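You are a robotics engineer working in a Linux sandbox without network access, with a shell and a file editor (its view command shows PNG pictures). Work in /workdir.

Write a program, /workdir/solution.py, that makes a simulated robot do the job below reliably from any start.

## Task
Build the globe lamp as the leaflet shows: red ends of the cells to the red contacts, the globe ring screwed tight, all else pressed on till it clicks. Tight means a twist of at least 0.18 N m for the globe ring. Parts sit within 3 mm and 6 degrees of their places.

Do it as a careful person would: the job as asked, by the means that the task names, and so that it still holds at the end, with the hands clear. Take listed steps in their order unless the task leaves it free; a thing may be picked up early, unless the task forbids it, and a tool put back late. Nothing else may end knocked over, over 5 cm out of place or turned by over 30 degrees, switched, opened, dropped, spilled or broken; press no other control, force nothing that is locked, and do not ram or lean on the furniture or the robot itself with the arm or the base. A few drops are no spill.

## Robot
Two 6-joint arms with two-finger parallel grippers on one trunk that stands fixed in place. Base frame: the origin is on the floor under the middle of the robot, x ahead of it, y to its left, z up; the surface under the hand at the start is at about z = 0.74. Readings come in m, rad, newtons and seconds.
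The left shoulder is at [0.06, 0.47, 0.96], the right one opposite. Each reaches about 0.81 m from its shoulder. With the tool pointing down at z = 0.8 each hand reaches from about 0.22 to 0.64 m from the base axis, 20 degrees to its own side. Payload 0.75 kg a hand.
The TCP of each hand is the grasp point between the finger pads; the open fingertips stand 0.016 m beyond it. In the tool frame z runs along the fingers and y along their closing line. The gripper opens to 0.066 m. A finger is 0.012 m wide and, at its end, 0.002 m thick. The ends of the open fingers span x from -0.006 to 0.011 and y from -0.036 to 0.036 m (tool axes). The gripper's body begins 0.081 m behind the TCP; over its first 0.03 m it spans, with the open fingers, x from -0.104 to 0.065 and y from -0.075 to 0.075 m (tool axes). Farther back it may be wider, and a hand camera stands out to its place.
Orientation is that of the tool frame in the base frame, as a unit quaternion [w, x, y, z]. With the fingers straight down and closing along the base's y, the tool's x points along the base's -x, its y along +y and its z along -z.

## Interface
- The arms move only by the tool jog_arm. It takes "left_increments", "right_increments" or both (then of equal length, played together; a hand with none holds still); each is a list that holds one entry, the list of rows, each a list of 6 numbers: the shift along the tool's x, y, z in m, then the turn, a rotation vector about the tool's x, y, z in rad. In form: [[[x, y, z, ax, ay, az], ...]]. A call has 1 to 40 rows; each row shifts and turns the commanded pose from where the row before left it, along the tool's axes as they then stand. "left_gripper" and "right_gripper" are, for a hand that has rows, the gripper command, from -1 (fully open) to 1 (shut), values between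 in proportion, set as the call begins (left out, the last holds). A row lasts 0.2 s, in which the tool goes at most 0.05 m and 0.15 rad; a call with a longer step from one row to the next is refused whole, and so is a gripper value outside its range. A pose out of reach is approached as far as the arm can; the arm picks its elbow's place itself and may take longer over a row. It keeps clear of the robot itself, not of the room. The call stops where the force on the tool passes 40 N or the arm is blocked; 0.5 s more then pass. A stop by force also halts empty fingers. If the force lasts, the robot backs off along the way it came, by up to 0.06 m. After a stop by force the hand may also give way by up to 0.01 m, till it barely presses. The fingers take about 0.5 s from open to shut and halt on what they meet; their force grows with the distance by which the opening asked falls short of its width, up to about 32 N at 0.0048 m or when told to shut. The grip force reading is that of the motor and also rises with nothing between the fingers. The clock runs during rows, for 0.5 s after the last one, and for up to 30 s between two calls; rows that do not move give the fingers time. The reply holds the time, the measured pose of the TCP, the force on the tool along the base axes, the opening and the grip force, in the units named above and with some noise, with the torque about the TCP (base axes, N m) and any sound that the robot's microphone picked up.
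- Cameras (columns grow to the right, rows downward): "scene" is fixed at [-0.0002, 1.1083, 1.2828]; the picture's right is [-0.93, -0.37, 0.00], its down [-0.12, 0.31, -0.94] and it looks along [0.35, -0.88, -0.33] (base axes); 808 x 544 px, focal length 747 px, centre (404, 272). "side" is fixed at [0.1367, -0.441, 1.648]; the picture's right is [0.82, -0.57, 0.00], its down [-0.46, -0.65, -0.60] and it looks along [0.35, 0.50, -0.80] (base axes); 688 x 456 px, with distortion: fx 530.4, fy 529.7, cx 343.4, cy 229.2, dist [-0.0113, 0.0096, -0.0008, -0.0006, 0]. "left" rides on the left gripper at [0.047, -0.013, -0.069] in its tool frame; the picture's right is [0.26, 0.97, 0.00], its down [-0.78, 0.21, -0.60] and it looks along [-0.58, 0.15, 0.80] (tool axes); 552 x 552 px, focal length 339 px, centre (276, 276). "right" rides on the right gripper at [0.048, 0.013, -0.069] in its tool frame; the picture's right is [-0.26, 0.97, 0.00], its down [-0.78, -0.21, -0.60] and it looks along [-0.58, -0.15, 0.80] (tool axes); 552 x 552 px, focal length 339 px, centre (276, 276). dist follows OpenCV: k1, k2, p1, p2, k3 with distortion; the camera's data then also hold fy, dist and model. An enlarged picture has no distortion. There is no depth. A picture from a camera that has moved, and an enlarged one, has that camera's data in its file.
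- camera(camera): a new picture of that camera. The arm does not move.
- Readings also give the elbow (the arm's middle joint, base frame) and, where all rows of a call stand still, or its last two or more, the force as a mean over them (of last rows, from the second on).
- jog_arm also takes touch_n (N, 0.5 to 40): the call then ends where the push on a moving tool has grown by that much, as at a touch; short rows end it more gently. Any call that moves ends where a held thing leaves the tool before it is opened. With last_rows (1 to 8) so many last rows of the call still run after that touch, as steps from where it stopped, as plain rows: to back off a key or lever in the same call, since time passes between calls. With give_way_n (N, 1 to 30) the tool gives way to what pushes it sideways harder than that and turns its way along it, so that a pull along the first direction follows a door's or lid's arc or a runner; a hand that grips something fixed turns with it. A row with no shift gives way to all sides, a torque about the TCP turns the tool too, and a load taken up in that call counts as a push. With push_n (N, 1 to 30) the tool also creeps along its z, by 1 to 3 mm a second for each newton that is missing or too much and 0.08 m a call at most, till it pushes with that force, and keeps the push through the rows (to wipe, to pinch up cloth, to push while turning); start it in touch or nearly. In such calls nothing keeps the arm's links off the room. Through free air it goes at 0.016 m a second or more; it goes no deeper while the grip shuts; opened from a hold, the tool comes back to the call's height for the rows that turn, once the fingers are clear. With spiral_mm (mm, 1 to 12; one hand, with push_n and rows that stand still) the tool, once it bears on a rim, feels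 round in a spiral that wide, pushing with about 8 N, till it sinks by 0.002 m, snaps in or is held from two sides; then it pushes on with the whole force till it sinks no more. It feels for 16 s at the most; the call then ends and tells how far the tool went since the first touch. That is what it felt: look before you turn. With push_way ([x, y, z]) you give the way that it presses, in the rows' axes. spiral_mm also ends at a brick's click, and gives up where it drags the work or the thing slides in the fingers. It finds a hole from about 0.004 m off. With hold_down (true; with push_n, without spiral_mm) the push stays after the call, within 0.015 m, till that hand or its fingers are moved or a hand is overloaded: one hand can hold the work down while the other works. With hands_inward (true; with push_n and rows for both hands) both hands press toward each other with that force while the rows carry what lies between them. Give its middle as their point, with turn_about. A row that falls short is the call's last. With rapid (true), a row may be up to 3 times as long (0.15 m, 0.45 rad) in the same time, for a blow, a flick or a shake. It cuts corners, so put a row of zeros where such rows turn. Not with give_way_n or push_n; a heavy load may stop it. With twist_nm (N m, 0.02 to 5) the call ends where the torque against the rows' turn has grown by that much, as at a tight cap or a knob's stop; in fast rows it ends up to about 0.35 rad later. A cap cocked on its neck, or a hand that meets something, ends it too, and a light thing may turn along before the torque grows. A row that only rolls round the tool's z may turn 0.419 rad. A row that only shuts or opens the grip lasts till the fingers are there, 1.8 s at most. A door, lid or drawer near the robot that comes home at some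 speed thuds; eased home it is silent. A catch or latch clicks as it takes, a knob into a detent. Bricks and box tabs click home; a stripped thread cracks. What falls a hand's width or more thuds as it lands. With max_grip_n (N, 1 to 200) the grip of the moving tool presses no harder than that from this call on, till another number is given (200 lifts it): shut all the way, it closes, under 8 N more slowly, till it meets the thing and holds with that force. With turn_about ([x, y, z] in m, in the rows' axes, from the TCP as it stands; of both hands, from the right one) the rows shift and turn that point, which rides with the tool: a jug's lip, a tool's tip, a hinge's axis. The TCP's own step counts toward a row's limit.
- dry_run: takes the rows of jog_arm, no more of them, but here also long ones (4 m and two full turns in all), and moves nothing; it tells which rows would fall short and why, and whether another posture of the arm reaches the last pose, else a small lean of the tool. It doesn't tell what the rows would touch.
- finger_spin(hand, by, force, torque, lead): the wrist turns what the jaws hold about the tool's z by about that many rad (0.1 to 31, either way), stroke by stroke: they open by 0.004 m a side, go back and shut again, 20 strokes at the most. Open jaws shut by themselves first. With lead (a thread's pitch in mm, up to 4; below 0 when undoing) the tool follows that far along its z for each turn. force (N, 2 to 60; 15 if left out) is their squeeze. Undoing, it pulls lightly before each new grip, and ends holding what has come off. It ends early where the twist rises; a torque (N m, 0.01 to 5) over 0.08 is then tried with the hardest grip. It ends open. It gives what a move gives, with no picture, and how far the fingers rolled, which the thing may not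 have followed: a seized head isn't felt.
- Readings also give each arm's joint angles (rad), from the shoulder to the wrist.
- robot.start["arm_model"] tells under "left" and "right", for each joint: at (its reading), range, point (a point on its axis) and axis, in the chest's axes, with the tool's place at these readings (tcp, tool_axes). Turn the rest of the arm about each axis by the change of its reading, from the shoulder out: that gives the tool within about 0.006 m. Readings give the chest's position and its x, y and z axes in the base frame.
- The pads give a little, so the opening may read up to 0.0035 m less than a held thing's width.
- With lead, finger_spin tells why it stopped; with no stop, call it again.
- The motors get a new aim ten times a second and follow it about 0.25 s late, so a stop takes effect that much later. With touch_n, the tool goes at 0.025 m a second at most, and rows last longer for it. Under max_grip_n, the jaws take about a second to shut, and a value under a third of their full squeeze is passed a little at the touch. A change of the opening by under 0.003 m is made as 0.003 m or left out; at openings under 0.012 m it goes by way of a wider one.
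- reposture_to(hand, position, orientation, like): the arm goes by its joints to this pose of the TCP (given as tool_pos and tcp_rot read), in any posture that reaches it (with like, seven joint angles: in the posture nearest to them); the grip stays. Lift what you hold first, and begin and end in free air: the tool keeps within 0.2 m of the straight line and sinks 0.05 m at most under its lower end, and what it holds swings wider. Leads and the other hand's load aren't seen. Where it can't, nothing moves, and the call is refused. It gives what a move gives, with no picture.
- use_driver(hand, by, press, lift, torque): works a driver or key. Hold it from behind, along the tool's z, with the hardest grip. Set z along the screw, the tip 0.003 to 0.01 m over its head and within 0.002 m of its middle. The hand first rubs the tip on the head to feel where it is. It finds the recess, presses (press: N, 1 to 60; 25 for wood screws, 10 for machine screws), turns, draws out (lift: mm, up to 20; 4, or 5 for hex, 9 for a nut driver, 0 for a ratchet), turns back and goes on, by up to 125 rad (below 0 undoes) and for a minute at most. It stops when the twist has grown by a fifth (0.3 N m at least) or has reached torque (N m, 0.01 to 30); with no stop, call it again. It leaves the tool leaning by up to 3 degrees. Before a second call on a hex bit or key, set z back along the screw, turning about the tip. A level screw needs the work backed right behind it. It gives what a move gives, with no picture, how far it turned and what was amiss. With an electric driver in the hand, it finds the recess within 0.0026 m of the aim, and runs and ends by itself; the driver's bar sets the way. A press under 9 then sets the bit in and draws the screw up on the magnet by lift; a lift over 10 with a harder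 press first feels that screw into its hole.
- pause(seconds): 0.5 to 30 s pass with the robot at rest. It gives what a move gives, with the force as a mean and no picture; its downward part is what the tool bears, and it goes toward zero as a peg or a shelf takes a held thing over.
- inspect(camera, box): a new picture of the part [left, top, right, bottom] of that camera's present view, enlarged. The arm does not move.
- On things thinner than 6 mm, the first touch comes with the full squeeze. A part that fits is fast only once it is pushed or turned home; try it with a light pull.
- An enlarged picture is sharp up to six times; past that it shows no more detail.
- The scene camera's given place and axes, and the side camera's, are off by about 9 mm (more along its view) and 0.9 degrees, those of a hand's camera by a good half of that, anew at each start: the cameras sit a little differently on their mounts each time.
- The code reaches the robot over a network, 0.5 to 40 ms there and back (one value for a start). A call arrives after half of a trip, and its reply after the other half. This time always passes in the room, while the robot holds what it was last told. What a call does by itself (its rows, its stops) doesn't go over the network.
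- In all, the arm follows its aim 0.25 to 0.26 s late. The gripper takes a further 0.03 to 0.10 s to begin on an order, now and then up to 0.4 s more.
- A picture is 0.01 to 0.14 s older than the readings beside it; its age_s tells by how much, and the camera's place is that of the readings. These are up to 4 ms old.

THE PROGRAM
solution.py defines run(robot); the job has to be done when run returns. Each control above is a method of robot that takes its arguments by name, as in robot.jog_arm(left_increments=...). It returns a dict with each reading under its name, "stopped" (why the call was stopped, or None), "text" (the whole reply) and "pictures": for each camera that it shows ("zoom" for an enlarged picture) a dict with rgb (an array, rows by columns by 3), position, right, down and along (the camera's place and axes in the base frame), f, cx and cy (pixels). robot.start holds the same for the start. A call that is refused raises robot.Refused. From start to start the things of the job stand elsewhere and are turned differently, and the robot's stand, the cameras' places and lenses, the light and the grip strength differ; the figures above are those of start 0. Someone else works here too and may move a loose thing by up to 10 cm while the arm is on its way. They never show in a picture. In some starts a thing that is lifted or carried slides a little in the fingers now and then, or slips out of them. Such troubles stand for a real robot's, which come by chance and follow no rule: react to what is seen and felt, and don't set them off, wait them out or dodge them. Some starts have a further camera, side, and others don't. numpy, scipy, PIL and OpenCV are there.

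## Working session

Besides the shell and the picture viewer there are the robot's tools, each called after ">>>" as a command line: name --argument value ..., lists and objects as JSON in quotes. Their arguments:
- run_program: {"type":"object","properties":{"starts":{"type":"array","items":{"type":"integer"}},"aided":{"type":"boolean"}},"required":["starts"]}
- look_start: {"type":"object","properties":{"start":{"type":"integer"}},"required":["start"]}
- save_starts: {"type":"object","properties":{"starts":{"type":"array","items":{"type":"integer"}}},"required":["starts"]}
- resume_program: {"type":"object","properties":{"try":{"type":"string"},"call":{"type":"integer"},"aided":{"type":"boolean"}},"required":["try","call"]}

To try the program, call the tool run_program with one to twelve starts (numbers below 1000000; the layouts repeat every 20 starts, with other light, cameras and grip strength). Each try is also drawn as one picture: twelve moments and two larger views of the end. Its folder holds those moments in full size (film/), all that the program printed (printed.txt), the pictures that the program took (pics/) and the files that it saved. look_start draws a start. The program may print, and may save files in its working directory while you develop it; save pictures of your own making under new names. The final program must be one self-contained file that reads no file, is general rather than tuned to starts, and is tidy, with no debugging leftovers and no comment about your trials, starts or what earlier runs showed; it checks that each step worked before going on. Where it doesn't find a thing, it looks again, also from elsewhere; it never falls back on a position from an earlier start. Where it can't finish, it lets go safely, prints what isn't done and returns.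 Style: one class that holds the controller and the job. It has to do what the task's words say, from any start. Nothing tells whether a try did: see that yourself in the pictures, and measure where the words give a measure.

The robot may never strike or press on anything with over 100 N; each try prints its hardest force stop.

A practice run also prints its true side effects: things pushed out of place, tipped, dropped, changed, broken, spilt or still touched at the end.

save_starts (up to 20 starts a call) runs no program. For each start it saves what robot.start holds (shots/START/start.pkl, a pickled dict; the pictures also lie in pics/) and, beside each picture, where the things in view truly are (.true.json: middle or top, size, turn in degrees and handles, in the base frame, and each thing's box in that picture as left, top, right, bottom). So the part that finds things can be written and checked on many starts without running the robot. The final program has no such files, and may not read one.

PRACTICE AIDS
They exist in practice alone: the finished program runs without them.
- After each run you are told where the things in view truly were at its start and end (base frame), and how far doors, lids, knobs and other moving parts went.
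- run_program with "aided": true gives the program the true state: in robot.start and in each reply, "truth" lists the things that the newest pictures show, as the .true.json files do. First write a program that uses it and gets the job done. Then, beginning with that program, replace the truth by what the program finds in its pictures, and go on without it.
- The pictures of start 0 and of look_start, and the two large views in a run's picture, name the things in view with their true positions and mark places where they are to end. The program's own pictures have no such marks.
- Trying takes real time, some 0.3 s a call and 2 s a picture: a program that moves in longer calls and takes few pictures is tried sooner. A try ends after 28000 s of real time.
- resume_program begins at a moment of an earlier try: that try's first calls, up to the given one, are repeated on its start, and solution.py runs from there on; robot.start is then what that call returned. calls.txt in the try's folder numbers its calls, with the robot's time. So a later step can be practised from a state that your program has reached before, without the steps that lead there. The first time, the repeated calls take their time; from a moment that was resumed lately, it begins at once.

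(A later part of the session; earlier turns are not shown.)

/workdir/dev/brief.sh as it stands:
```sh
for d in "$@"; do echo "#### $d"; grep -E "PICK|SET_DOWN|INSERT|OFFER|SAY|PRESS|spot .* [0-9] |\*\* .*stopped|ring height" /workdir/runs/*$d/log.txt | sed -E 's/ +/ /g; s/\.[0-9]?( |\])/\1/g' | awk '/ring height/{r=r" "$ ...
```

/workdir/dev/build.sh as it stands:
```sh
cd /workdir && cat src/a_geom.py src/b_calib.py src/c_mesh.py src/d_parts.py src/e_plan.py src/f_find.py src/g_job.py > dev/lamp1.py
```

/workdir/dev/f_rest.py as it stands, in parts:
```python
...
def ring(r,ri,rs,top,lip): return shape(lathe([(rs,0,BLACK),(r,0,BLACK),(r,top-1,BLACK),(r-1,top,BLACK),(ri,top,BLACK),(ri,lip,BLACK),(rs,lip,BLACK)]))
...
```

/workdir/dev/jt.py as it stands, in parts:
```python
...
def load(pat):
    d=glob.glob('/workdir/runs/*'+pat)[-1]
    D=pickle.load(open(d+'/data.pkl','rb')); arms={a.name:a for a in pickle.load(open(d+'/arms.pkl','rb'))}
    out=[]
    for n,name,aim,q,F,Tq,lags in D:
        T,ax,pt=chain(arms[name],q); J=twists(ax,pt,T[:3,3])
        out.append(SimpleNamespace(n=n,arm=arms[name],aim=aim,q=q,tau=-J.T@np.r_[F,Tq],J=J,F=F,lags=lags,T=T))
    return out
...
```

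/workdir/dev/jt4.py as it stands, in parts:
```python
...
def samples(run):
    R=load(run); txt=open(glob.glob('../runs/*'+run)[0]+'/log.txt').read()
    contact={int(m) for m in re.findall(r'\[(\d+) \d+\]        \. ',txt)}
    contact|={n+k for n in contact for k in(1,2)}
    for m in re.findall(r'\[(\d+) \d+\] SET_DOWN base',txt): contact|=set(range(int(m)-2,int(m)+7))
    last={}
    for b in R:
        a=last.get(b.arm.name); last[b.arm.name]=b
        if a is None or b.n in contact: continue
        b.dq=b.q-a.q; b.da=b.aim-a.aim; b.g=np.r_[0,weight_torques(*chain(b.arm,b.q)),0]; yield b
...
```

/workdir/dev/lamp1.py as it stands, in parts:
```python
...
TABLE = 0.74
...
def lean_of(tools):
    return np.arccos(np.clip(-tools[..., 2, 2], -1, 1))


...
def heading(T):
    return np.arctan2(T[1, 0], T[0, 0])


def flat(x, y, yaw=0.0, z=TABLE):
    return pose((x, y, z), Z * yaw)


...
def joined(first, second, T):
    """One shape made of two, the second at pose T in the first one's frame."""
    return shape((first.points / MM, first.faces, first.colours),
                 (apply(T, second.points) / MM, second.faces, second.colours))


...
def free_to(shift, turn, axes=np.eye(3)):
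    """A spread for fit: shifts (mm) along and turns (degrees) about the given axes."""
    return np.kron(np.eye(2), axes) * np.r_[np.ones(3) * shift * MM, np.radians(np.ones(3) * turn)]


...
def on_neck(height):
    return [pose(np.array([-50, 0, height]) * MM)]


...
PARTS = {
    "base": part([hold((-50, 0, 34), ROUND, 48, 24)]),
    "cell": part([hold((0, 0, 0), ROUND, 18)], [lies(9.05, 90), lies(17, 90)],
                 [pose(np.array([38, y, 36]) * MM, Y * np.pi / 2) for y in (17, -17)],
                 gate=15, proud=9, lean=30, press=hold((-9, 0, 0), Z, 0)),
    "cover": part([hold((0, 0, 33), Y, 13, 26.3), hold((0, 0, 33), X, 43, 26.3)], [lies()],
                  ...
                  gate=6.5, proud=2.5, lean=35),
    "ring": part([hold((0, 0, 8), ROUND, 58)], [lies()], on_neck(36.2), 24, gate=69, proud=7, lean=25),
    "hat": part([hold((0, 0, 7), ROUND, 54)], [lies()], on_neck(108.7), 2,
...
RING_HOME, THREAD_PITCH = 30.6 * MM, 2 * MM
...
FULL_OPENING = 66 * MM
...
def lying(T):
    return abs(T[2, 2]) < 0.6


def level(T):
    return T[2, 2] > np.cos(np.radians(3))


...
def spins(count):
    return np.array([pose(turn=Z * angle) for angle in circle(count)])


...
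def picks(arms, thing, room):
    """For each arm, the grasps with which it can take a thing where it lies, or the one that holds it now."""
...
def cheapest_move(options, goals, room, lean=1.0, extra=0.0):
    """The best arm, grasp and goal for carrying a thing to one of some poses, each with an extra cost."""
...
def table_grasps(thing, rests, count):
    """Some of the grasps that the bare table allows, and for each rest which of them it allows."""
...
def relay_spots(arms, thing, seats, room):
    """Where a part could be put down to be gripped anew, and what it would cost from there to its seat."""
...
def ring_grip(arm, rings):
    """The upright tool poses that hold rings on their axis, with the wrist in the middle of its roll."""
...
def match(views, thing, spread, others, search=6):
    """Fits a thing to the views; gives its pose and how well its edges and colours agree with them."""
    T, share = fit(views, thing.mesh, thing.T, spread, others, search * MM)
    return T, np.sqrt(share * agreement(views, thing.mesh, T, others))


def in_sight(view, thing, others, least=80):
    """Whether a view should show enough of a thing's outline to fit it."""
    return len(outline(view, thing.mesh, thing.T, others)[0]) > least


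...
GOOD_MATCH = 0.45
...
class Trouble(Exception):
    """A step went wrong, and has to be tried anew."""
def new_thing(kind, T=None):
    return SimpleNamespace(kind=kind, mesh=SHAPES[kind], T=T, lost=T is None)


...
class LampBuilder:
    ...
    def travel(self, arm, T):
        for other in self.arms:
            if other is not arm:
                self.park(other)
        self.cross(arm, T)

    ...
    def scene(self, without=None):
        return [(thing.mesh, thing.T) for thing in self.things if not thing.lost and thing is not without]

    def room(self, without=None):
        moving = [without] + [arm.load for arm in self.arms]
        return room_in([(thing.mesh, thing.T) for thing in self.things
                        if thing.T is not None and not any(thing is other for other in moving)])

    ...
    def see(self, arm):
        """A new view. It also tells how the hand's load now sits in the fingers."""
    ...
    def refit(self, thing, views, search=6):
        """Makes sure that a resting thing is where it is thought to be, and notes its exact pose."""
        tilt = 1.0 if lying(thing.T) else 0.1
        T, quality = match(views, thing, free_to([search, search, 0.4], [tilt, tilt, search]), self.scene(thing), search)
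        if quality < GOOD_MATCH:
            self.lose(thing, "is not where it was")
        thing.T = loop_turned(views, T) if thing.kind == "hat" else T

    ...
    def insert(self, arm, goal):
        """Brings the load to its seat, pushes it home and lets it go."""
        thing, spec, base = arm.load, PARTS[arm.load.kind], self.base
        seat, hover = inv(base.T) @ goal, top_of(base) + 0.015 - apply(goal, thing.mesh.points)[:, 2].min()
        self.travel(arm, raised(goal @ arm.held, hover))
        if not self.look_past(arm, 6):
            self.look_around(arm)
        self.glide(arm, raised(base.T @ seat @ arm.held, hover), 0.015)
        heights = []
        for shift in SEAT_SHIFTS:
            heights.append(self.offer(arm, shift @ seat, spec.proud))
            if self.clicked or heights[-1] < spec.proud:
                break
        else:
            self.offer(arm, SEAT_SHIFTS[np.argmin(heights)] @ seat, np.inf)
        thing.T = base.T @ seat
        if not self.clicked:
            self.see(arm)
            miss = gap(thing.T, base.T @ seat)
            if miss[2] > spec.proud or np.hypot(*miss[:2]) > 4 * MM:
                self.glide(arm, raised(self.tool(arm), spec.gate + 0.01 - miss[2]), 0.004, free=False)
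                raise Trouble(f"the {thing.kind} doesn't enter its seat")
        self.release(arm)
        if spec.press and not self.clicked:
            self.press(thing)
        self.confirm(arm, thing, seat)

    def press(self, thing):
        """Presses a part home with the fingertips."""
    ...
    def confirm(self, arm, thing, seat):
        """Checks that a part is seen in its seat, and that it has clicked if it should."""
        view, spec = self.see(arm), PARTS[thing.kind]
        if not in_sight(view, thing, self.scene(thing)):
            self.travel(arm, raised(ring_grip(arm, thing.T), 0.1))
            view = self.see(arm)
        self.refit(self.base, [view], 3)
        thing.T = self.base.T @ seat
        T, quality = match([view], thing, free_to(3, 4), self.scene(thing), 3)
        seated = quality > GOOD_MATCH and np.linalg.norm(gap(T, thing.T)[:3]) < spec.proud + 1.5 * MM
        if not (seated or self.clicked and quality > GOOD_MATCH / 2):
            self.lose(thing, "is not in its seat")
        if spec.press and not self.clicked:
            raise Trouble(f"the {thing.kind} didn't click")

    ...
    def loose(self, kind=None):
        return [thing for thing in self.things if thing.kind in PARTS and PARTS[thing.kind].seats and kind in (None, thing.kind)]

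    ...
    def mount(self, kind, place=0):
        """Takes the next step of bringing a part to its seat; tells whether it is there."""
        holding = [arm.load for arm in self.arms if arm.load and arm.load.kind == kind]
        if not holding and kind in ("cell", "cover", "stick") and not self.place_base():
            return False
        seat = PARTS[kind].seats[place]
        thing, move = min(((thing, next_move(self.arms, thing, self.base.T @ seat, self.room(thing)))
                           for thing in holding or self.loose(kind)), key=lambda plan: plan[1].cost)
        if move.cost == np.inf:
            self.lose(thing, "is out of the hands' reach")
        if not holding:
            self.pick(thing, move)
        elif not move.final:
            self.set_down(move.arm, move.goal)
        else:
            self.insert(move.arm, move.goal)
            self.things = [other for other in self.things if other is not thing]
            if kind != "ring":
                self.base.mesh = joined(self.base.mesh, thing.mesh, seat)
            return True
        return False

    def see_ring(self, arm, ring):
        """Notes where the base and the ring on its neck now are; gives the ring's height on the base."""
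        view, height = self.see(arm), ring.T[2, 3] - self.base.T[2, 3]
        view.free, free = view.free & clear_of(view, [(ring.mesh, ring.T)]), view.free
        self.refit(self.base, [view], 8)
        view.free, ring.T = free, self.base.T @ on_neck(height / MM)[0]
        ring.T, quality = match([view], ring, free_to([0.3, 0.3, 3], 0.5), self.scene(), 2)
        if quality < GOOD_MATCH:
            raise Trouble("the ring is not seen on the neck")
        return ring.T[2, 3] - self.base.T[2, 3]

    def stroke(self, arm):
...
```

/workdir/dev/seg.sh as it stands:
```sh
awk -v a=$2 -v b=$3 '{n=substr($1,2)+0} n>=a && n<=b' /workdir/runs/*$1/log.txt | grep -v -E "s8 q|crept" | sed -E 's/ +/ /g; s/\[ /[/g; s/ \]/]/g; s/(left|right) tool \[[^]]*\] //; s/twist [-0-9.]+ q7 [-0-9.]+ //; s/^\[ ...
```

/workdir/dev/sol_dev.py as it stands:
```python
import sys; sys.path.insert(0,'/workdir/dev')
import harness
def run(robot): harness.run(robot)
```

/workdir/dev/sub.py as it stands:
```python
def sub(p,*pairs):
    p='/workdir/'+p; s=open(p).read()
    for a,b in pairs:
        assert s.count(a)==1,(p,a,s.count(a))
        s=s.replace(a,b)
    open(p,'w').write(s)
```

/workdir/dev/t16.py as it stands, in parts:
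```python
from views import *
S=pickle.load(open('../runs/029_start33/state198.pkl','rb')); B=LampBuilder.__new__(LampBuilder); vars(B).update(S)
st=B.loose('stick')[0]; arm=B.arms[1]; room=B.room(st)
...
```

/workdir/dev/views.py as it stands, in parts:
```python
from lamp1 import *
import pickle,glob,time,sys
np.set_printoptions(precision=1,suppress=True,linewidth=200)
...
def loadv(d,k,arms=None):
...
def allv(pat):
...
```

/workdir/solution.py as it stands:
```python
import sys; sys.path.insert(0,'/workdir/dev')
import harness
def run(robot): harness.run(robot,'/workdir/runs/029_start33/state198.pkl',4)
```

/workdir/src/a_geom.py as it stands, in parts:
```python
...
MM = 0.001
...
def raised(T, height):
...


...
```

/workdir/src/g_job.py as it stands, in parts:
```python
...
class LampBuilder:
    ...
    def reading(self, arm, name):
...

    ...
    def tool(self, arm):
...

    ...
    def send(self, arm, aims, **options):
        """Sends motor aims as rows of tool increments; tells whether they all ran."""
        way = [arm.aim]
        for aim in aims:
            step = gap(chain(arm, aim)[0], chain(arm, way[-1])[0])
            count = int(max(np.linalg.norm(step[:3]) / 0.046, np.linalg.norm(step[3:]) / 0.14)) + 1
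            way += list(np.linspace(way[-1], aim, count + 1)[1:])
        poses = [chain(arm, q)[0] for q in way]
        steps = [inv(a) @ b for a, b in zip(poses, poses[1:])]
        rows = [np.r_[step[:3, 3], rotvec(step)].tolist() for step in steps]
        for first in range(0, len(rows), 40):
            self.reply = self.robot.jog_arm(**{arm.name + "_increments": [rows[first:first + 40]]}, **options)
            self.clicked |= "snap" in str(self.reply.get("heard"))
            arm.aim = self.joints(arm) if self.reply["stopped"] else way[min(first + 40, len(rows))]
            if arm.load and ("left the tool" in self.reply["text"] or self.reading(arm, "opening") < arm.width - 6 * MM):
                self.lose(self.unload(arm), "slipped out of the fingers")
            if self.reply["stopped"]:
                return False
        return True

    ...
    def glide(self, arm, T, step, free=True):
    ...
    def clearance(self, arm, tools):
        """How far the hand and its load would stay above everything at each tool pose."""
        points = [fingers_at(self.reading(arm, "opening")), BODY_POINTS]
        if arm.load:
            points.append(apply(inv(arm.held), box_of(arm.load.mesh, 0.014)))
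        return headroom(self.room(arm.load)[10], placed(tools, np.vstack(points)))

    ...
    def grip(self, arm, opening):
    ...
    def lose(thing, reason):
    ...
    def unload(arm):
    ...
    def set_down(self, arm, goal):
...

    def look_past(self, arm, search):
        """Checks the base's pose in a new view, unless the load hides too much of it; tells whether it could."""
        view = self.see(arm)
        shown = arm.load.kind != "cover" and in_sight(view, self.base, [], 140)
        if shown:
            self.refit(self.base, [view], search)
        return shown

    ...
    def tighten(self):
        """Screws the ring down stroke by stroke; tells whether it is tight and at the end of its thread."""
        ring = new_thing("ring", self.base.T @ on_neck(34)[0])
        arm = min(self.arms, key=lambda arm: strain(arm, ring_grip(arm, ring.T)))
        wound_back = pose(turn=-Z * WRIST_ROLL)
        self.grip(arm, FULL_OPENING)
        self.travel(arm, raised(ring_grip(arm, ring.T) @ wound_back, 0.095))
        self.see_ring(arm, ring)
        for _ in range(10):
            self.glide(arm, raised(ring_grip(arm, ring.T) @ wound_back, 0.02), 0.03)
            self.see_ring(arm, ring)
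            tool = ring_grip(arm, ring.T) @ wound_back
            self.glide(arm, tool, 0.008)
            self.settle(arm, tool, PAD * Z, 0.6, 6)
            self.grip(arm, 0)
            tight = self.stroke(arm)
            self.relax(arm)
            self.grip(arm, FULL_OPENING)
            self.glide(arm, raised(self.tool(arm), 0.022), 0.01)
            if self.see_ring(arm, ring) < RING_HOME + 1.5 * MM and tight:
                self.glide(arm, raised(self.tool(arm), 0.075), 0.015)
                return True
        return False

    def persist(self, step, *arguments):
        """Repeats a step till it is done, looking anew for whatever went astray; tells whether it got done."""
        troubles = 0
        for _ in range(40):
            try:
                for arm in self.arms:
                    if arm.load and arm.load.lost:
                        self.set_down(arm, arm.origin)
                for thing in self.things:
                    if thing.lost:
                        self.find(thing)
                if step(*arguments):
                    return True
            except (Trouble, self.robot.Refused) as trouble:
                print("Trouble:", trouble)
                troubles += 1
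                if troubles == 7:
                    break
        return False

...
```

View /workdir/dev/a.jpg

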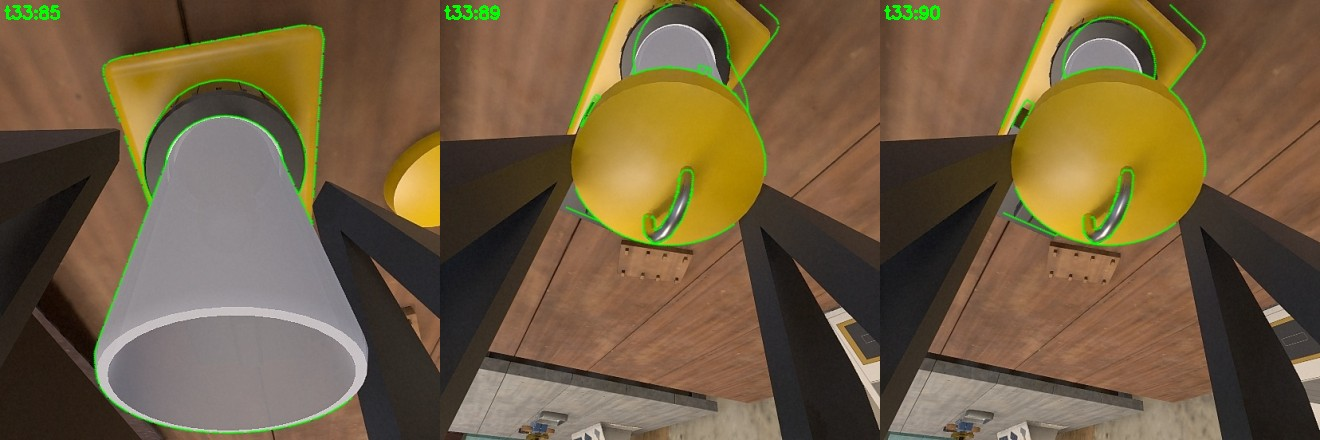

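```bash
cd /workdir/dev; python3 - <<'E'
from sub import sub
sub('src/g_job.py',('''            if arm.load and ("left the tool" in self.reply["text"] or self.reading(arm, "opening") < arm.width - 6 * MM):
                self.lose(self.unload(arm), "slipped out of the fingers")
''','''            if arm.load and not arm.load.lost:
                if "left the tool" in self.reply["text"] or self.reading(arm, "opening") < max(arm.width - 6 * MM, MM):
                    self.lose(arm.load, "slipped out of the fingers")
'''),('''                self.glide(arm, raised(self.tool(arm), 0.075), 0.015)
''','''                self.glide(arm, raised(self.tool(arm), 0.075), 0.015)
                self.base.mesh = joined(self.base.mesh, ring.mesh, on_neck(RING_HOME / MM)[0])
'''),('''    def look_past(self''','''    def put_back(self, arm):
        """Empties the hand: whatever is still between the fingers goes back to where it was taken from."""
        arm.load.lost = True
        self.grip(arm, 0)
        if self.reading(arm, "opening") > 1.5 * MM:
            self.set_down(arm, arm.origin)
        else:
            self.unload(arm)
            self.glide(arm, raised(self.tool(arm), 0.04), 0.012)
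            self.grip(arm, FULL_OPENING)

    def look_past(self'''),('''                    if arm.load and arm.load.lost:
                        self.set_down(arm, arm.origin)
''','''                    if arm.load and arm.load.lost:
                        self.put_back(arm)
'''),('''                if arm.load:
                    self.set_down(arm, arm.origin)
''','''                if arm.load:
                    self.put_back(arm)
'''))
E
sh build.sh; grep -B4 -A6 "LOSE.*slipped" ../runs/0[23]*/log.txt | grep -v "032_\|s8" | sed -E 's/ +/ /g; s/..\/runs\///; s/\/log.txt//' | cut -c1-150; grep -h "shut" ../runs/0[23]*/log.txt | awk '{print $NF}' | sort -n | head -3
```

```text
024_start28-[82 200] match cell pic [32] s2 q 0.90 col 0.89 [-0. -0.6 0.2] [ 0. 0. -0.]
024_start28-[82 200] INSERT cell right cost 0.1 w 18 lean 11>8 [ 456.9 -198.5 36.7] tilt 89.3 yaw -60.5 -> [353.5 -14.4 36.7] tilt 90.0 yaw -90.3
024_start28-[83 200] ** jog_arm {'stopped in row 12 (right hand)': 'the held thing left the tool; the commanded pose is now the measured one'}
024_start28:[83 204] LOSE cell slipped out of the fingers
024_start28-[83 204] TROUBLE the cell slipped out of the fingers
024_start28-[90 221] spot cell 3 LOST
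024_start28-[102 249] spot cell 8 [ 409. -134.8 10.8] tilt 88.6 yaw -75.7
024_start28-[102 249] PICK cell right cost 0.2 w 18 lean 8>9 [ 409. -134.8 10.8] tilt 88.6 yaw -75.7 -> [353.5 -14.4 36.7] tilt 90.0 yaw -90.3
024_start28-[106 262] match cell pic [41] s6 q 0.88 col 0.93 [-1.1 -1.5 -1. ] [ 0.4 0. -0.3]
024_start28-[108 264] match cell pic [42] s2 q 0.87 col 0.93 [ 0.6 0.7 -0.6] [ 0.6 0.2 -0. ]
--
0.0
0.0
0.0
```

```bash
cd /workdir/dev; grep -h "shut" ../runs/0[23]*/log.txt | awk '{print $NF}' | sort -n | head -6 | tr '\n' ' '; cp sol_dev.py ../solution.py; sh seg.sh 032_start33 1 20 | cut -c1-120
```

```text
0.0 0.0 0.0 1.9 1.9 12.7 1 ========== mount ('stick',) checkpoint 1
1 PICK stick right cost 11.2 w 52 lean 52>52 [647.1 -14. 16.5] tilt 100.4 yaw -89.8 -> [610. -125. 16.2] tilt 100.6 yaw 
4 match stick pic [50] s6 q 0.72 col 0.75 [1.1 -0.6 -0.3] [0.5 -0. -0.]
6 match stick pic [51] s2 q 0.76 col 0.75 [-0.4 -0. 0.4] [0.3 -0.1 -0.2]
9 settle 1 [0.9 0.1 0.3] [0.3 -0.1 0.2]
10 shut F [-2.4 -3.2 0.5] open 49.9
12 match stick pic [52] s2 q 0.72 col 0.62 [-0. -0.1 0.7] [-0.6 -0.2 0.3]
12 SET_DOWN stick right lean 52 [610. -125. 16.2] tilt 100.6 yaw -120.0
14 match stick pic [53] s2 q 0.64 col 0.64 [-0. 0. 0.] [0. -0.1 -0.]
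20 match stick pic [54] s6 q 0.73 col 0.77 [4. -1. 1.4] [0.2 0. -1.2]
20 PICK stick right cost 3.1 w 17 lean 48>53 [614. -126. 17.6] tilt 100.8 yaw -121.2 -> [312.2 50.7 30.2] tilt 0.4 yaw 1
```

>>> run_program --starts '[47,49,53,57,58,59]'

```text
start 47: the program ran to its end; ended at 777 s after 435 calls; force stops 0; side effects: none; picture: runs/033_start47/film.png
truly, at the start (base frame, m): lamp base middle [0.505, 0.023, 0.761], turned -95.0 degrees; lamp globe middle [0.333, 0.336, 0.78], turned 120.0 degrees; lamp cell middle [0.385, -0.163, 0.757], turned -105.0 degrees; lamp cell middle [0.428, -0.174, 0.757], turned -105.0 degrees; cell cover middle [0.525, -0.156, 0.759], turned -62.0 degrees; light stick middle [0.38, 0.039, 0.753], turned -8.0 degrees; globe ring middle [0.626, 0.106, 0.749], turned -16.0 degrees; lamp hat middle [0.326, 0.21, 0.756], turned 19.0 degrees; cell rest middle [0.405, -0.168, 0.746], turned -105.0 degrees; wooden ring middle [0.477, 0.191, 0.745], turned -95.0 degrees
truly, at the end (base frame, m): lamp base middle [0.282, -0.001, 0.761], turned -92.0 degrees; lamp globe middle [0.284, 0.049, 0.817], turned 81.0 degrees; lamp cell middle [0.298, -0.039, 0.776], turned -91.0 degrees; lamp cell middle [0.265, -0.038, 0.776], turned -91.0 degrees; cell cover middle [0.282, -0.039, 0.784], turned -92.0 degrees; light stick middle [0.284, 0.049, 0.791], turned -56.0 degrees; globe ring middle [0.284, 0.049, 0.779], turned -129.0 degrees; lamp hat middle [0.284, 0.049, 0.865], turned 85.0 degrees; cell rest middle [0.405, -0.168, 0.746], turned -105.0 degrees
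The lamp is built.
calls 435 pics 87 real 1372 cpu 149 rss 457

start 49: the program ran to its end; ended at 769 s after 435 calls; force stops 0; side effects: none; picture: runs/033_start49/film.png
truly, at the start (base frame, m): lamp base middle [0.505, 0.105, 0.761], turned 146.0 degrees; lamp globe middle [0.52, 0.286, 0.78], turned -87.0 degrees; lamp cell middle [0.494, -0.114, 0.757], turned -64.0 degrees; lamp cell middle [0.534, -0.095, 0.757], turned -64.0 degrees; cell cover middle [0.645, -0.144, 0.759], turned -71.0 degrees; light stick middle [0.603, 0.43, 0.753], turned -169.0 degrees; globe ring middle [0.325, 0.366, 0.749], turned 125.0 degrees; lamp hat middle [0.657, 0.127, 0.756], turned 62.0 degrees; cell rest middle [0.512, -0.105, 0.746], turned -64.0 degrees; wooden ring middle [0.454, 0.261, 0.745], turned -83.0 degrees
truly, at the end (base frame, m): lamp base middle [0.336, 0.016, 0.761], turned -87.0 degrees; lamp globe middle [0.335, 0.066, 0.817], turned -131.0 degrees; lamp cell middle [0.356, -0.021, 0.776], turned -88.0 degrees; lamp cell middle [0.322, -0.022, 0.777], turned -88.0 degrees; cell cover middle [0.339, -0.022, 0.784], turned -88.0 degrees; light stick middle [0.334, 0.067, 0.791], turned 50.0 degrees; globe ring middle [0.335, 0.066, 0.779], turned 148.0 degrees; lamp hat middle [0.335, 0.066, 0.865], turned 92.0 degrees; wooden ring middle [0.454, 0.261, 0.745], turned -83.0 degrees
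The lamp is built.
calls 435 pics 84 real 1340 cpu 138 rss 457

start 53: the program ran to its end; ended at 865 s after 465 calls; force stops 0; side effects: none; picture: runs/033_start53/film.png
truly, at the start (base frame, m): lamp base middle [0.546, 0.041, 0.761], turned -98.0 degrees; lamp globe middle [0.639, 0.365, 0.78], turned 78.0 degrees; lamp cell middle [0.394, -0.151, 0.757], turned -68.0 degrees; lamp cell middle [0.435, -0.135, 0.757], turned -68.0 degrees; cell cover middle [0.517, -0.365, 0.759], turned -68.0 degrees; light stick middle [0.649, -0.035, 0.753], turned -50.0 degrees; globe ring middle [0.365, 0.16, 0.749], turned 13.0 degrees; lamp hat middle [0.424, 0.017, 0.756], turned -63.0 degrees; cell rest middle [0.413, -0.144, 0.746], turned -68.0 degrees; wooden ring middle [0.449, 0.205, 0.745], turned -86.0 degrees
truly, at the end (base frame, m): lamp base middle [0.314, -0.008, 0.761], turned -85.0 degrees; lamp globe middle [0.311, 0.042, 0.817], turned 38.0 degrees; lamp cell middle [0.335, -0.045, 0.776], turned -85.0 degrees; lamp cell middle [0.301, -0.047, 0.776], turned -85.0 degrees; cell cover middle [0.318, -0.046, 0.784], turned 95.0 degrees; light stick middle [0.311, 0.041, 0.791], turned -64.0 degrees; globe ring middle [0.311, 0.042, 0.779], turned -24.0 degrees; lamp hat middle [0.311, 0.042, 0.865], turned -86.0 degrees; wooden ring middle [0.449, 0.205, 0.745], turned -86.0 degrees
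Trouble: the base is not where it was
The lamp is built.
calls 465 pics 95 real 1521 cpu 172 rss 457

start 57: the program ran to its end; ended at 654 s after 234 calls; force stops 0; side effects: none; picture: runs/033_start57/film.png
truly, at the start (base frame, m): lamp base middle [0.413, 0.118, 0.761], turned -172.0 degrees; lamp globe middle [0.589, 0.261, 0.78], turned 176.0 degrees; lamp cell middle [0.514, -0.073, 0.757], turned -65.0 degrees; lamp cell middle [0.553, -0.054, 0.757], turned -65.0 degrees; cell cover middle [0.382, -0.042, 0.759], turned -17.0 degrees; light stick middle [0.499, 0.51, 0.753], turned 112.0 degrees; globe ring middle [0.509, 0.329, 0.749], turned 12.0 degrees; lamp hat middle [0.384, 0.458, 0.756], turned 91.0 degrees; wooden ring middle [0.429, 0.31, 0.745], turned -79.0 degrees; cell rest middle [0.532, -0.064, 0.746], turned -65.0 degrees; lamp leaflet middle [0.81, 0.176, 0.873], turned -77.0 degrees
truly, at the end (base frame, m): lamp base middle [0.308, 0.051, 0.761], turned -120.0 degrees; lamp globe middle [0.589, 0.261, 0.78], turned 176.0 degrees; lamp cell middle [0.304, 0.009, 0.776], turned -120.0 degrees; lamp cell middle [0.275, 0.026, 0.777], turned -120.0 degrees; cell cover middle [0.29, 0.018, 0.784], turned 60.0 degrees; light stick middle [0.499, 0.51, 0.753], turned 112.0 degrees; globe ring middle [0.509, 0.329, 0.749], turned 12.0 degrees; lamp hat middle [0.384, 0.458, 0.756], turned 91.0 degrees; wooden ring middle [0.429, 0.31, 0.745], turned -79.0 degrees
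Trouble: the stick is out of the hands' reach
Trouble: the stick is out of the hands' reach
Trouble: the stick is out of the hands' reach
Trouble: the stick is out of the hands' reach
Trouble: the stick is out of the hands' reach
Trouble: the stick is out of the hands' reach
Trouble: the stick is out of the hands' reach
Not done: the light stick, the globe, the globe ring, tightening the ring, the hat
calls 234 pics 67 real 1134 cpu 292 rss 456

start 58: the program ran to its end; ended at 1106 s after 596 calls; force stops 0; side effects: none; picture: runs/033_start58/film.png
truly, at the start (base frame, m): lamp base middle [0.584, 0.096, 0.761], turned -64.0 degrees; lamp globe middle [0.652, 0.322, 0.78], turned -44.0 degrees; lamp cell middle [0.389, -0.103, 0.757], turned -90.0 degrees; lamp cell middle [0.433, -0.104, 0.757], turned -90.0 degrees; cell cover middle [0.598, -0.218, 0.759], turned -94.0 degrees; light stick middle [0.456, 0.063, 0.753], turned -38.0 degrees; globe ring middle [0.547, 0.315, 0.749], turned 179.0 degrees; lamp hat middle [0.291, 0.038, 0.756], turned -101.0 degrees; wooden ring middle [0.463, 0.181, 0.745], turned -88.0 degrees; cell rest middle [0.409, -0.104, 0.746], turned -90.0 degrees
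truly, at the end (base frame, m): lamp base middle [0.283, -0.127, 0.761], turned -88.0 degrees; lamp globe middle [0.282, -0.077, 0.817], turned -118.0 degrees; lamp cell middle [0.302, -0.165, 0.776], turned -88.0 degrees; lamp cell middle [0.268, -0.166, 0.776], turned -88.0 degrees; cell cover middle [0.285, -0.165, 0.784], turned 92.0 degrees; light stick middle [0.282, -0.077, 0.791], turned -15.0 degrees; globe ring middle [0.282, -0.077, 0.779], turned -180.0 degrees; lamp hat middle [0.282, -0.077, 0.865], turned -87.0 degrees
Trouble: the ring doesn't enter its seat
The lamp is built.
calls 596 pics 106 real 2155 cpu 228 rss 457

start 59: the program ran to its end; ended at 817 s after 442 calls; force stops 0; side effects: none; picture: runs/033_start59/film.png
truly, at the start (base frame, m): lamp base middle [0.491, 0.085, 0.761], turned 108.0 degrees; lamp globe middle [0.598, 0.301, 0.78], turned -103.0 degrees; lamp cell middle [0.41, -0.136, 0.757], turned -69.0 degrees; lamp cell middle [0.451, -0.12, 0.757], turned -69.0 degrees; cell cover middle [0.606, -0.155, 0.759], turned -43.0 degrees; light stick middle [0.49, 0.282, 0.753], turned 13.0 degrees; globe ring middle [0.601, 0.149, 0.749], turned -158.0 degrees; lamp hat middle [0.503, 0.353, 0.756], turned -104.0 degrees; wooden ring middle [0.408, 0.246, 0.745], turned -83.0 degrees; cell rest middle [0.429, -0.129, 0.746], turned -69.0 degrees
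truly, at the end (base frame, m): lamp base middle [0.308, 0.034, 0.761], turned -85.0 degrees; lamp globe middle [0.304, 0.084, 0.817], turned -136.0 degrees; lamp cell middle [0.295, -0.005, 0.776], turned -85.0 degrees; lamp cell middle [0.328, -0.002, 0.776], turned -86.0 degrees; cell cover middle [0.312, -0.004, 0.784], turned -87.0 degrees; light stick middle [0.304, 0.084, 0.791], turned 24.0 degrees; globe ring middle [0.304, 0.084, 0.779], turned 86.0 degrees; lamp hat middle [0.304, 0.084, 0.865], turned -87.0 degrees; wooden ring middle [0.408, 0.246, 0.745], turned -83.0 degrees
The lamp is built.
calls 442 pics 89 real 1449 cpu 156 rss 457
```

```bash
cd /workdir/dev; sh brief.sh 033_start57 | sed -n 2,16p; ls ../runs/033_start57/state*; sh brief.sh 033_start58 | sed -n 13,50p
```

```text
[52 147] PICK base left cost 9 w 48 lean 8>8 [413 117 0] tilt 0 yaw -171 -> [310 50 -0] tilt 0 yaw -120.0
[67 169] SET_DOWN base left lean 7 [310 50 -0] tilt 0 yaw -120.0
[75 184] PICK cell right cost 1 w 18 lean 17>8 [515 -72 17] tilt 90 yaw -64 -> [306 9 36] tilt 90 yaw -120.2
[90 206] INSERT cell right lean 8 [306 9 36] tilt 90 yaw -120.2
[111 232] OFFER 0 clicked
[116 238] PICK cell right cost 2 w 18 lean 17>8 [555 -54 17] tilt 90 yaw -64 -> [277 26 36 ] tilt 90 yaw -119.9
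[128 253] INSERT cell right lean 8 [277 26 36 ] tilt 90 yaw -119.9
[142 274] OFFER 1 clicked
[147 279] PICK cover right cost 0 w 13 lean 8>9 [383 -42 -0 ] tilt 1 yaw 162 -> [291 17 23] tilt 0 yaw -119.8
[157 292] INSERT cover right lean 9 [291 17 23] tilt 0 yaw -119.8
[189 333] OFFER -0 clicked
[194 340] SAY Trouble: the stick is out of the hands' reach
[201 391] spot stick 3 [484 495 16] tilt 99 yaw 47.5
[201 391] SAY Trouble: the stick is out of the hands' reach
[207 437] spot stick 3 [485 495 16] tilt 99 yaw 47.5
../runs/033_start57/state1.pkl
../runs/033_start57/state116.pkl
../runs/033_start57/state147.pkl
../runs/033_start57/state194.pkl
../runs/033_start57/state52.pkl
[185 341] PICK stick left cost 4 w 17 lean 18>16 [438 62 16] tilt 100 yaw -3 -> [410 75 16] tilt 100 yaw -90.0
[197 382] SET_DOWN stick left lean 15 [410 75 16] tilt 100 yaw -90.0
[205 420] PICK stick right cost 2 w 17 lean 48>53 [406 75 16] tilt 100 yaw -87 -> [287 -71 30] tilt 0 yaw 133.6
[217 441] INSERT stick right lean 53 [287 -71 30] tilt 0 yaw 133.6
[240 479] OFFER 3 
[253 493] OFFER 3 
[265 506] OFFER -1 clicked
[270 514] PICK globe left cost 0 w 42 lean 24>24 [657 319 0] tilt 0 yaw -10 -> [286 -72 36] tilt 0 yaw -76.0
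[285 536] INSERT globe left lean 24 [286 -72 36] tilt 0 yaw -76.0
[298 562] OFFER 2 
[304 577] PICK ring left cost 0 w 58 lean 24>24 [552 312 0] tilt 0 yaw 117 -> [286 -73 34] tilt 0 yaw 44.0
[315 592] INSERT ring left lean 24 [286 -73 34] tilt 0 yaw 74.0
[335 629] OFFER 10 
[349 655] OFFER 16 
[360 676] OFFER 68 
[373 696] OFFER 67 
[390 721] OFFER 67 
[402 741] OFFER 71 
[404 746] SAY Trouble: the ring doesn't enter its seat
[404 746] SET_DOWN ring left lean 48 [610 350 0] tilt 0 yaw 180.0
[412 763] PICK ring left cost 1 w 58 lean 24>24 [613 343 0] tilt 0 yaw -179 -> [286 -73 35] tilt 0 yaw 89.3
[424 780] INSERT ring left lean 24 [286 -73 35] tilt 0 yaw 134.3
[452 824] OFFER 0 
  ring heights  35 36 34 34 33 33 31 31
[544 1024] ** jog_arm {'stopped in row 26 (right hand)': 'the torque grew by the amount asked; the commanded pose is now the measured one'}
  ring heights  30
[560 1048] PICK hat right cost 0 w 54 lean 8>8 [294 36 0] tilt 0 yaw -100 -> [285 -77 108] tilt 0 yaw -88.9
[570 1063] INSERT hat right lean 8 [285 -77 108] tilt 0 yaw -88.9
[589 1092] OFFER 1 clicked
[596 1106] SAY The lamp is built.
```

```bash
cd /workdir/dev; sh seg.sh 033_start58 285 362 | cut -c1-110 | grep -v "^34[0-8]\|^35[2-9]"; grep "match ring" ../runs/033_start58/log.txt | grep " s2 " | awk '{printf "%s %s ",$1,$6}' | cut -c1-200
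```

```text
285 match globe pic [67] s2 q 1.00 col 0.99 [-0. -0.1 -0.2] [-0.1 0.5 0.1]
285 INSERT globe left lean 24 [286. -72. 36.9] tilt 0.1 yaw -76.0
287 match globe pic [68] s2 q 0.88 col 0.99 [-0. 0. 0.] [0. 0. 0.]
287 match base pic [68] s6 q 0.83 col 0.85 [0.4 -0.4 -0.4] [-0.1 0. -0.]
290 match globe pic [69] s2 q 0.89 col 0.99 [-0. 0. -0.] [-0. 0. 0.]
290 match base pic [69] s2 q 0.88 col 0.88 [-0.4 0.1 -0.8] [-0.2 -0. 0.]
292 settle 1 [0.1 -0.4 0.4] [-0. -0.1 0.1]
292 bear 14 F [1.6 -2.7 5.] open 40.2 [0.1 -0.4 7.9] [-0. -0.1 0.1]
293 . F [1.2 -2.7 5.1] open 40.2 [-0.6 -0.3 6.5] [0. 0.1 0.1]
294 . F [-0.5 2.2 3.8] open 40.2 [-0.6 0.3 2.9] [0.3 -0. -0.4]
295 . F [-3.1 6.1 5.7] open 40.2 [-0.3 -0.1 2.] [0.2 -0.1 -0.4]
296 . F [-2.1 4.1 9.6] open 40.2 [0.1 -0.7 2.] [0. -0.2 -0.4]
297 . F [-0.7 3.7 13.8] open 40.2 [0.3 -0.7 2.] [0.1 -0.5 -0.]
298 OFFER 2.0 
299 match globe pic [70] s2 q 0.91 col 0.99 [-0.1 0.3 0.] [0.4 0.3 0.]
303 match base pic [71] s3 q 0.95 col 0.91 [0.4 -1. 0.2] [-0. 0. 0.1]
303 match globe pic [71] s3 q 0.99 col 0.99 [-0.6 0.8 1.9] [0.3 0. 0.5]
304 ========== mount ('ring',) checkpoint 304
304 PICK ring left cost 0.9 w 58 lean 24>24 [552.3 312.7 0.3] tilt 0.2 yaw 117.8 -> [286.3 -73.2 34.9] tilt 0.
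307 match ring pic [72] s6 q 0.80 col 0.97 [0.5 0. -0.2] [0. -0. -2.6]
309 match ring pic [73] s2 q 0.80 col 0.97 [0.4 0.1 0.6] [-0. -0. -0.1]
312 settle 1 [0.5 -0.4 -1.] [-0.2 0.2 0.2]
313 shut F [-10. 3. 4.4] open 57.5
315 match ring pic [74] s2 q 0.97 col 0.94 [0.2 -0. 0.1] [0.1 -0.5 0.4]
315 INSERT ring left lean 24 [286.3 -73.2 34.9] tilt 0.2 yaw 74.0
317 match ring pic [75] s2 q 0.96 col 0.93 [0. -0. 0.] [0. -0. 0.5]
317 match base pic [75] s6 q 0.97 col 0.94 [0.4 0.7 0.9] [0.2 -0.1 0.5]
320 match ring pic [76] s2 q 0.96 col 0.94 [-0. 0.1 0.] [0.1 0. 0.5]
320 match base pic [76] s2 q 0.92 col 0.91 [0.3 -0.2 0.] [0. -0.1 0.1]
322 settle 1 [-0.4 0.1 -0.3] [-0.2 0. 0.2]
322 bear 14 F [1.5 -5.4 4.5] open 57.5 [-0.4 0.1 69.7] [-0.2 0. 0.2]
323 . F [-0.1 0.3 4.6] open 57.5 [2.7 0.3 68.2] [-0. -0.8 -0.]
324 . F [-0.2 0.9 3.3] open 57.5 [-0.8 -1.1 67.7] [-0.5 0.3 0.4]
325 . F [-0.7 0.2 4.1] open 57.5 [0.2 0.5 65.6] [-0. 0.1 0.]
326 . F [-4.1 9.8 2.4] open 57.5 [0.4 1.3 60.5] [0.4 0.1 -0.]
327 . F [-5.5 14.1 1.4] open 57.5 [0.8 -0. 61.] [0.1 -0.3 -0.]
328 . F [0.2 -2.9 4.4] open 57.2 [-0.7 0.6 12.5] [-0.1 0.5 0.7]
329 . F [0.1 -2.2 8.5] open 57.2 [0.9 -0.4 10.9] [-0.3 -0.1 -0.2]
330 . F [1.3 -2.3 10.6] open 57.2 [0.8 -0.4 10.6] [-0.4 0. -0.2]
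331 . F [-2.5 8.3 6.8] open 57.2 [0.7 -0.2 10.7] [-0.5 0.3 -0.]
332 . F [-0.4 3.8 9.5] open 57.2 [0.8 -0.1 10.6] [-0.4 0.4 0.1]
333 . F [0.4 1.5 9.4] open 57.2 [0.6 -0. 10.5] [-0.4 0.5 0.2]
334 . F [1.8 0.5 13.4] open 57.2 [0.2 0.9 10.3] [-0.1 0.5 0.1]
335 OFFER 10.3 
337 match ring pic [77] s2 q 0.71 col 0.72 [-0.7 1.2 1.2] [5.9 3.8 0.2]
337 match base pic [77] s2 q 0.61 col 0.71 [-0. 0.4 -0.3] [-0.1 0. -0.2]
349 OFFER 16.6 
351 match ring pic [78] s2 q 0.95 col 0.91 [-1.2 1.8 0.9] [9.3 4.5 -0.1]
351 match base pic [78] s2 q 0.81 col 0.89 [-0. -1.1 0.8] [-0. -0.1 0.4]
360 OFFER 68.9 
362 match ring pic [79] s2 q 0.90 col 0.94 [0.7 -0.8 -0.9] [2.6 1.7 0.]
362 match base pic [79] s2 q 0.75 col 0.86 [1. 0.9 -0.5] [0. 0. 0.4]
[309 [73] [315 [74] [317 [75] [320 [76] [337 [77] [351 [78] [362 [79] [375 [80] [392 [81] [403 [82] [406 [83] [417 [86] [424 [87] [426 [88] [429 [89] [453 [90] [463 [92] [465 [93] [485 [94] [488 [95] 
```

```bash
cd /workdir/dev; cat > t19.py <<'E'
import glob,re,sys,numpy as np,collections
np.set_printoptions(precision=1,suppress=True,linewidth=220)
seat=dict(cell=36,cover=24,stick=30,globe=37.1,ring=36.2,hat=108.7); R=collections.defaultdict(list); tilt=collections.defaultdict(list)
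vec=lambda l:[np.array(x.split(),float) for x in re.findall(r'\[([-\d. ]+)\]',l)]
for f in sorted(sum([glob.glob('../runs/%s/log.txt'%p) for p in sys.argv[1:]],[])):
    kind=None; after=False
    for l in open(f):
        if 'INSERT' in l: kind=l.split('INSERT')[1].split()[0]; z=vec(l)[-1][2]-seat[kind]; after=False
        elif kind and 'match base' in l: z+=vec(l)[-2][2]
        elif 'OFFER' in l: h=float(l.split('OFFER')[1].split()[0]); R[kind+('*' if 'clicked' in l else '')].append((h,z)); after=True
        elif after and 'match '+kind in l and ' s2 ' in l: tilt[kind].append(np.hypot(*vec(l)[-1][:2])); after=False
        elif '=====' in l: after=False
for k,v in R.items():
    v=np.array(v); print(k,len(v),'rel',np.sort(v[:,0]),'\n    abs',np.sort(v.sum(1)))
for k,v in tilt.items(): print('tilt',k,np.sort(v))
E
python3 t19.py '029*' '031*' '032*' '033*'
```

```text
cell* 36 rel [-0.4  0.1  0.2  0.5  0.6  0.6  0.7  0.7  0.7  0.7  0.7  0.8  0.8  0.8  0.9  0.9  0.9  1.   1.   1.1  1.1  1.2  1.2  1.3  1.4  1.4  1.4  1.5  1.6  1.8  1.9  1.9  2.   2.4  2.4  4.3] 
    abs [-0.8 -0.2  0.1  0.3  0.4  0.6  0.6  0.7  0.7  0.7  0.7  0.8  0.8  0.9  0.9  1.   1.   1.   1.   1.2  1.2  1.2  1.3  1.3  1.3  1.4  1.4  1.5  1.6  1.6  1.7  1.7  1.8  2.   2.2  3.7]
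cover* 17 rel [-1.3 -0.8 -0.7 -0.7 -0.4 -0.4 -0.3 -0.3 -0.3 -0.3 -0.2 -0.2 -0.1 -0.   0.2  0.4  0.6] 
    abs [-1.1 -0.7 -0.7 -0.7 -0.7 -0.6 -0.3 -0.3 -0.3 -0.2 -0.2 -0.   0.1  0.1  0.2  0.5  0.5]
stick* 15 rel [-2.  -2.  -1.8 -1.4 -1.1 -1.1 -1.  -0.9 -0.7 -0.7 -0.7  0.3  0.3  1.   1.2] 
    abs [-1.7 -1.6 -0.9 -0.8 -0.4 -0.3 -0.3 -0.   0.1  0.1  0.5  0.5  0.7  1.   1. ]
globe 18 rel [-0.6 -0.4  0.   0.2  0.5  0.5  0.5  0.7  0.7  0.8  0.9  1.   1.7  2.   3.8  4.1  4.5  4.7] 
    abs [-0.4 -0.3 -0.3 -0.2 -0.1  0.1  0.2  0.3  0.3  0.3  0.6  0.7  0.7  0.9  4.3  4.4  4.9  5. ]
ring 20 rel [-1.7 -0.6 -0.5 -0.5 -0.3 -0.1 -0.1 -0.   0.1  0.3  0.4  0.4  0.5  0.6 10.3 16.6 67.  67.6 68.9 71.4] 
    abs [-1.8 -0.8 -0.4 -0.4 -0.4 -0.3 -0.3 -0.3 -0.2 -0.  -0.   0.1  0.4  0.5  9.9 15.9 66.6 67.3 69.  71.1]
hat* 13 rel [-0.1  0.1  0.2  0.3  0.4  0.7  0.7  0.8  0.8  1.   1.1  1.1  1.2] 
    abs [-0.  -0.  -0.   0.   0.1  0.1  0.4  0.6  0.6  0.7  0.8  1.   1.1]
hat 3 rel [8.7 8.9 9. ] 
    abs [8.2 8.3 8.3]
stick 2 rel [3.6 3.9] 
    abs [3.8 4.1]
tilt globe [0.1 0.1 0.1 0.2 0.2 0.3 0.4 0.4 0.5 0.5 0.5 0.5 0.6 0.6 0.7 1.5 3.3 3.8]
tilt ring [ 0.2  0.6  0.8  1.1  1.1  1.1  1.4  1.5  1.6  1.6  1.7  1.9  1.9  2.5  2.6  2.7  3.1  7.  10.3]
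tilt hat [0.2 0.2 0.6]
tilt stick [0.5 3. ]
```

```bash
cd /workdir/dev; python3 - <<'E'
from sub import sub
sub('src/g_job.py',('''        if not in_sight(view, thing, self.scene(thing)):
            self.travel(arm, raised(ring_grip(arm, thing.T), 0.1))
            view = self.see(arm)
''',''),('''        self.confirm(arm, thing, seat)

''','''        if thing.kind != "ring":
            self.confirm(arm, thing, seat)
            base.mesh = joined(base.mesh, thing.mesh, seat)
        self.things = [other for other in self.things if other is not thing]

'''),('''            self.things = [other for other in self.things if other is not thing]
            if kind != "ring":
                self.base.mesh = joined(self.base.mesh, thing.mesh, seat)
''',''),('''        tilt = 1.0 if lying(thing.T) else 0.1
''','''        if level(thing.T) and abs(thing.T[2, 3] - TABLE) < 3 * MM:
            thing.T = flat(*thing.T[:2, 3], heading(thing.T))
        tilt = 1.0 if lying(thing.T) else 0.1
'''),('''        view, height = self.see(arm), ring.T[2, 3] - self.base.T[2, 3]
''','''        view, last = self.see(arm), ring.T[2, 3] - self.base.T[2, 3]
'''),('''        view.free, ring.T = free, self.base.T @ on_neck(height / MM)[0]
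        ring.T, quality = match([view], ring, free_to([0.3, 0.3, 3], 0.5), self.scene(), 2)
        if quality < GOOD_MATCH:
            raise Trouble("the ring is not seen on the neck")
        return ring.T[2, 3] - self.base.T[2, 3]
''','''        view.free = free
        T, quality = max((match([view], new_thing("ring", self.base.T @ on_neck(height)[0]), free_to([0.3, 0.3, 3], 0.5),
                                self.scene(), 2) for height in (last / MM, 35, 45, 53)), key=lambda found: found[1])
        if quality < GOOD_MATCH:
            raise Trouble("the ring is not seen on the neck")
        ring.T = T
        return T[2, 3] - self.base.T[2, 3]
'''))
sub('src/d_parts.py',('gate=69, proud=7','gate=69, proud=18'))
E
sh build.sh; cat > t20.py <<'E'
from views import *
import lamp1 as L
S=pickle.load(open('../runs/033_start57/state194.pkl','rb')); B=LampBuilder.__new__(LampBuilder); vars(B).update(S)
st=B.loose('stick')[0]; room=B.room(st); seat=B.base.T@PARTS['stick'].seats[0]; seats=seat@spins(24)
o=picks(B.arms,st,room); print([len(x.costs) for x in o])
spots,values=relay_spots(B.arms,st,seats,room); print(len(spots),values[[0,100,-1]],spots[:,:2,3].min(0),spots[:,:2,3].max(0))
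print(cheapest_move(o,seats,room,PARTS['stick'].lean).cost,cheapest_move(o,spots,room,extra=values).cost)
held,widths,costs,allowed=table_grasps(st,PARTS['stick'].rests[:1],90); print(np.unique(widths*1000,return_counts=True))
print([(round(w*1000),round(np.degrees(lean_of(h)))) for w,h in zip(widths,held) if lean_of(h)<1.2])
held,widths,costs,allowed=table_grasps(st,PARTS['stick'].rests[:1],900); print(np.unique(widths*1000,return_counts=True))
print([(round(w*1000),round(np.degrees(lean_of(h)))) for w,h in zip(widths,held) if lean_of(h)<1.2])
E
python3 t20.py
```

```text
[150, 0]
1500 [3.7 3.9 5.5] [ 0.3 -0.3] [0.6 0.3]
inf 3.8847944938978616
(array([17., 33., 52.]), array([ 6,  7, 77]))
[(17, 69), (17, 53), (17, 69)]
(array([17., 33., 52.]), array([ 16,  24, 250]))
[(17, 69), (17, 53), (17, 69), (33, 53), (17, 61), (33, 69), (33, 61), (33, 69), (17, 61), (33, 61)]
```

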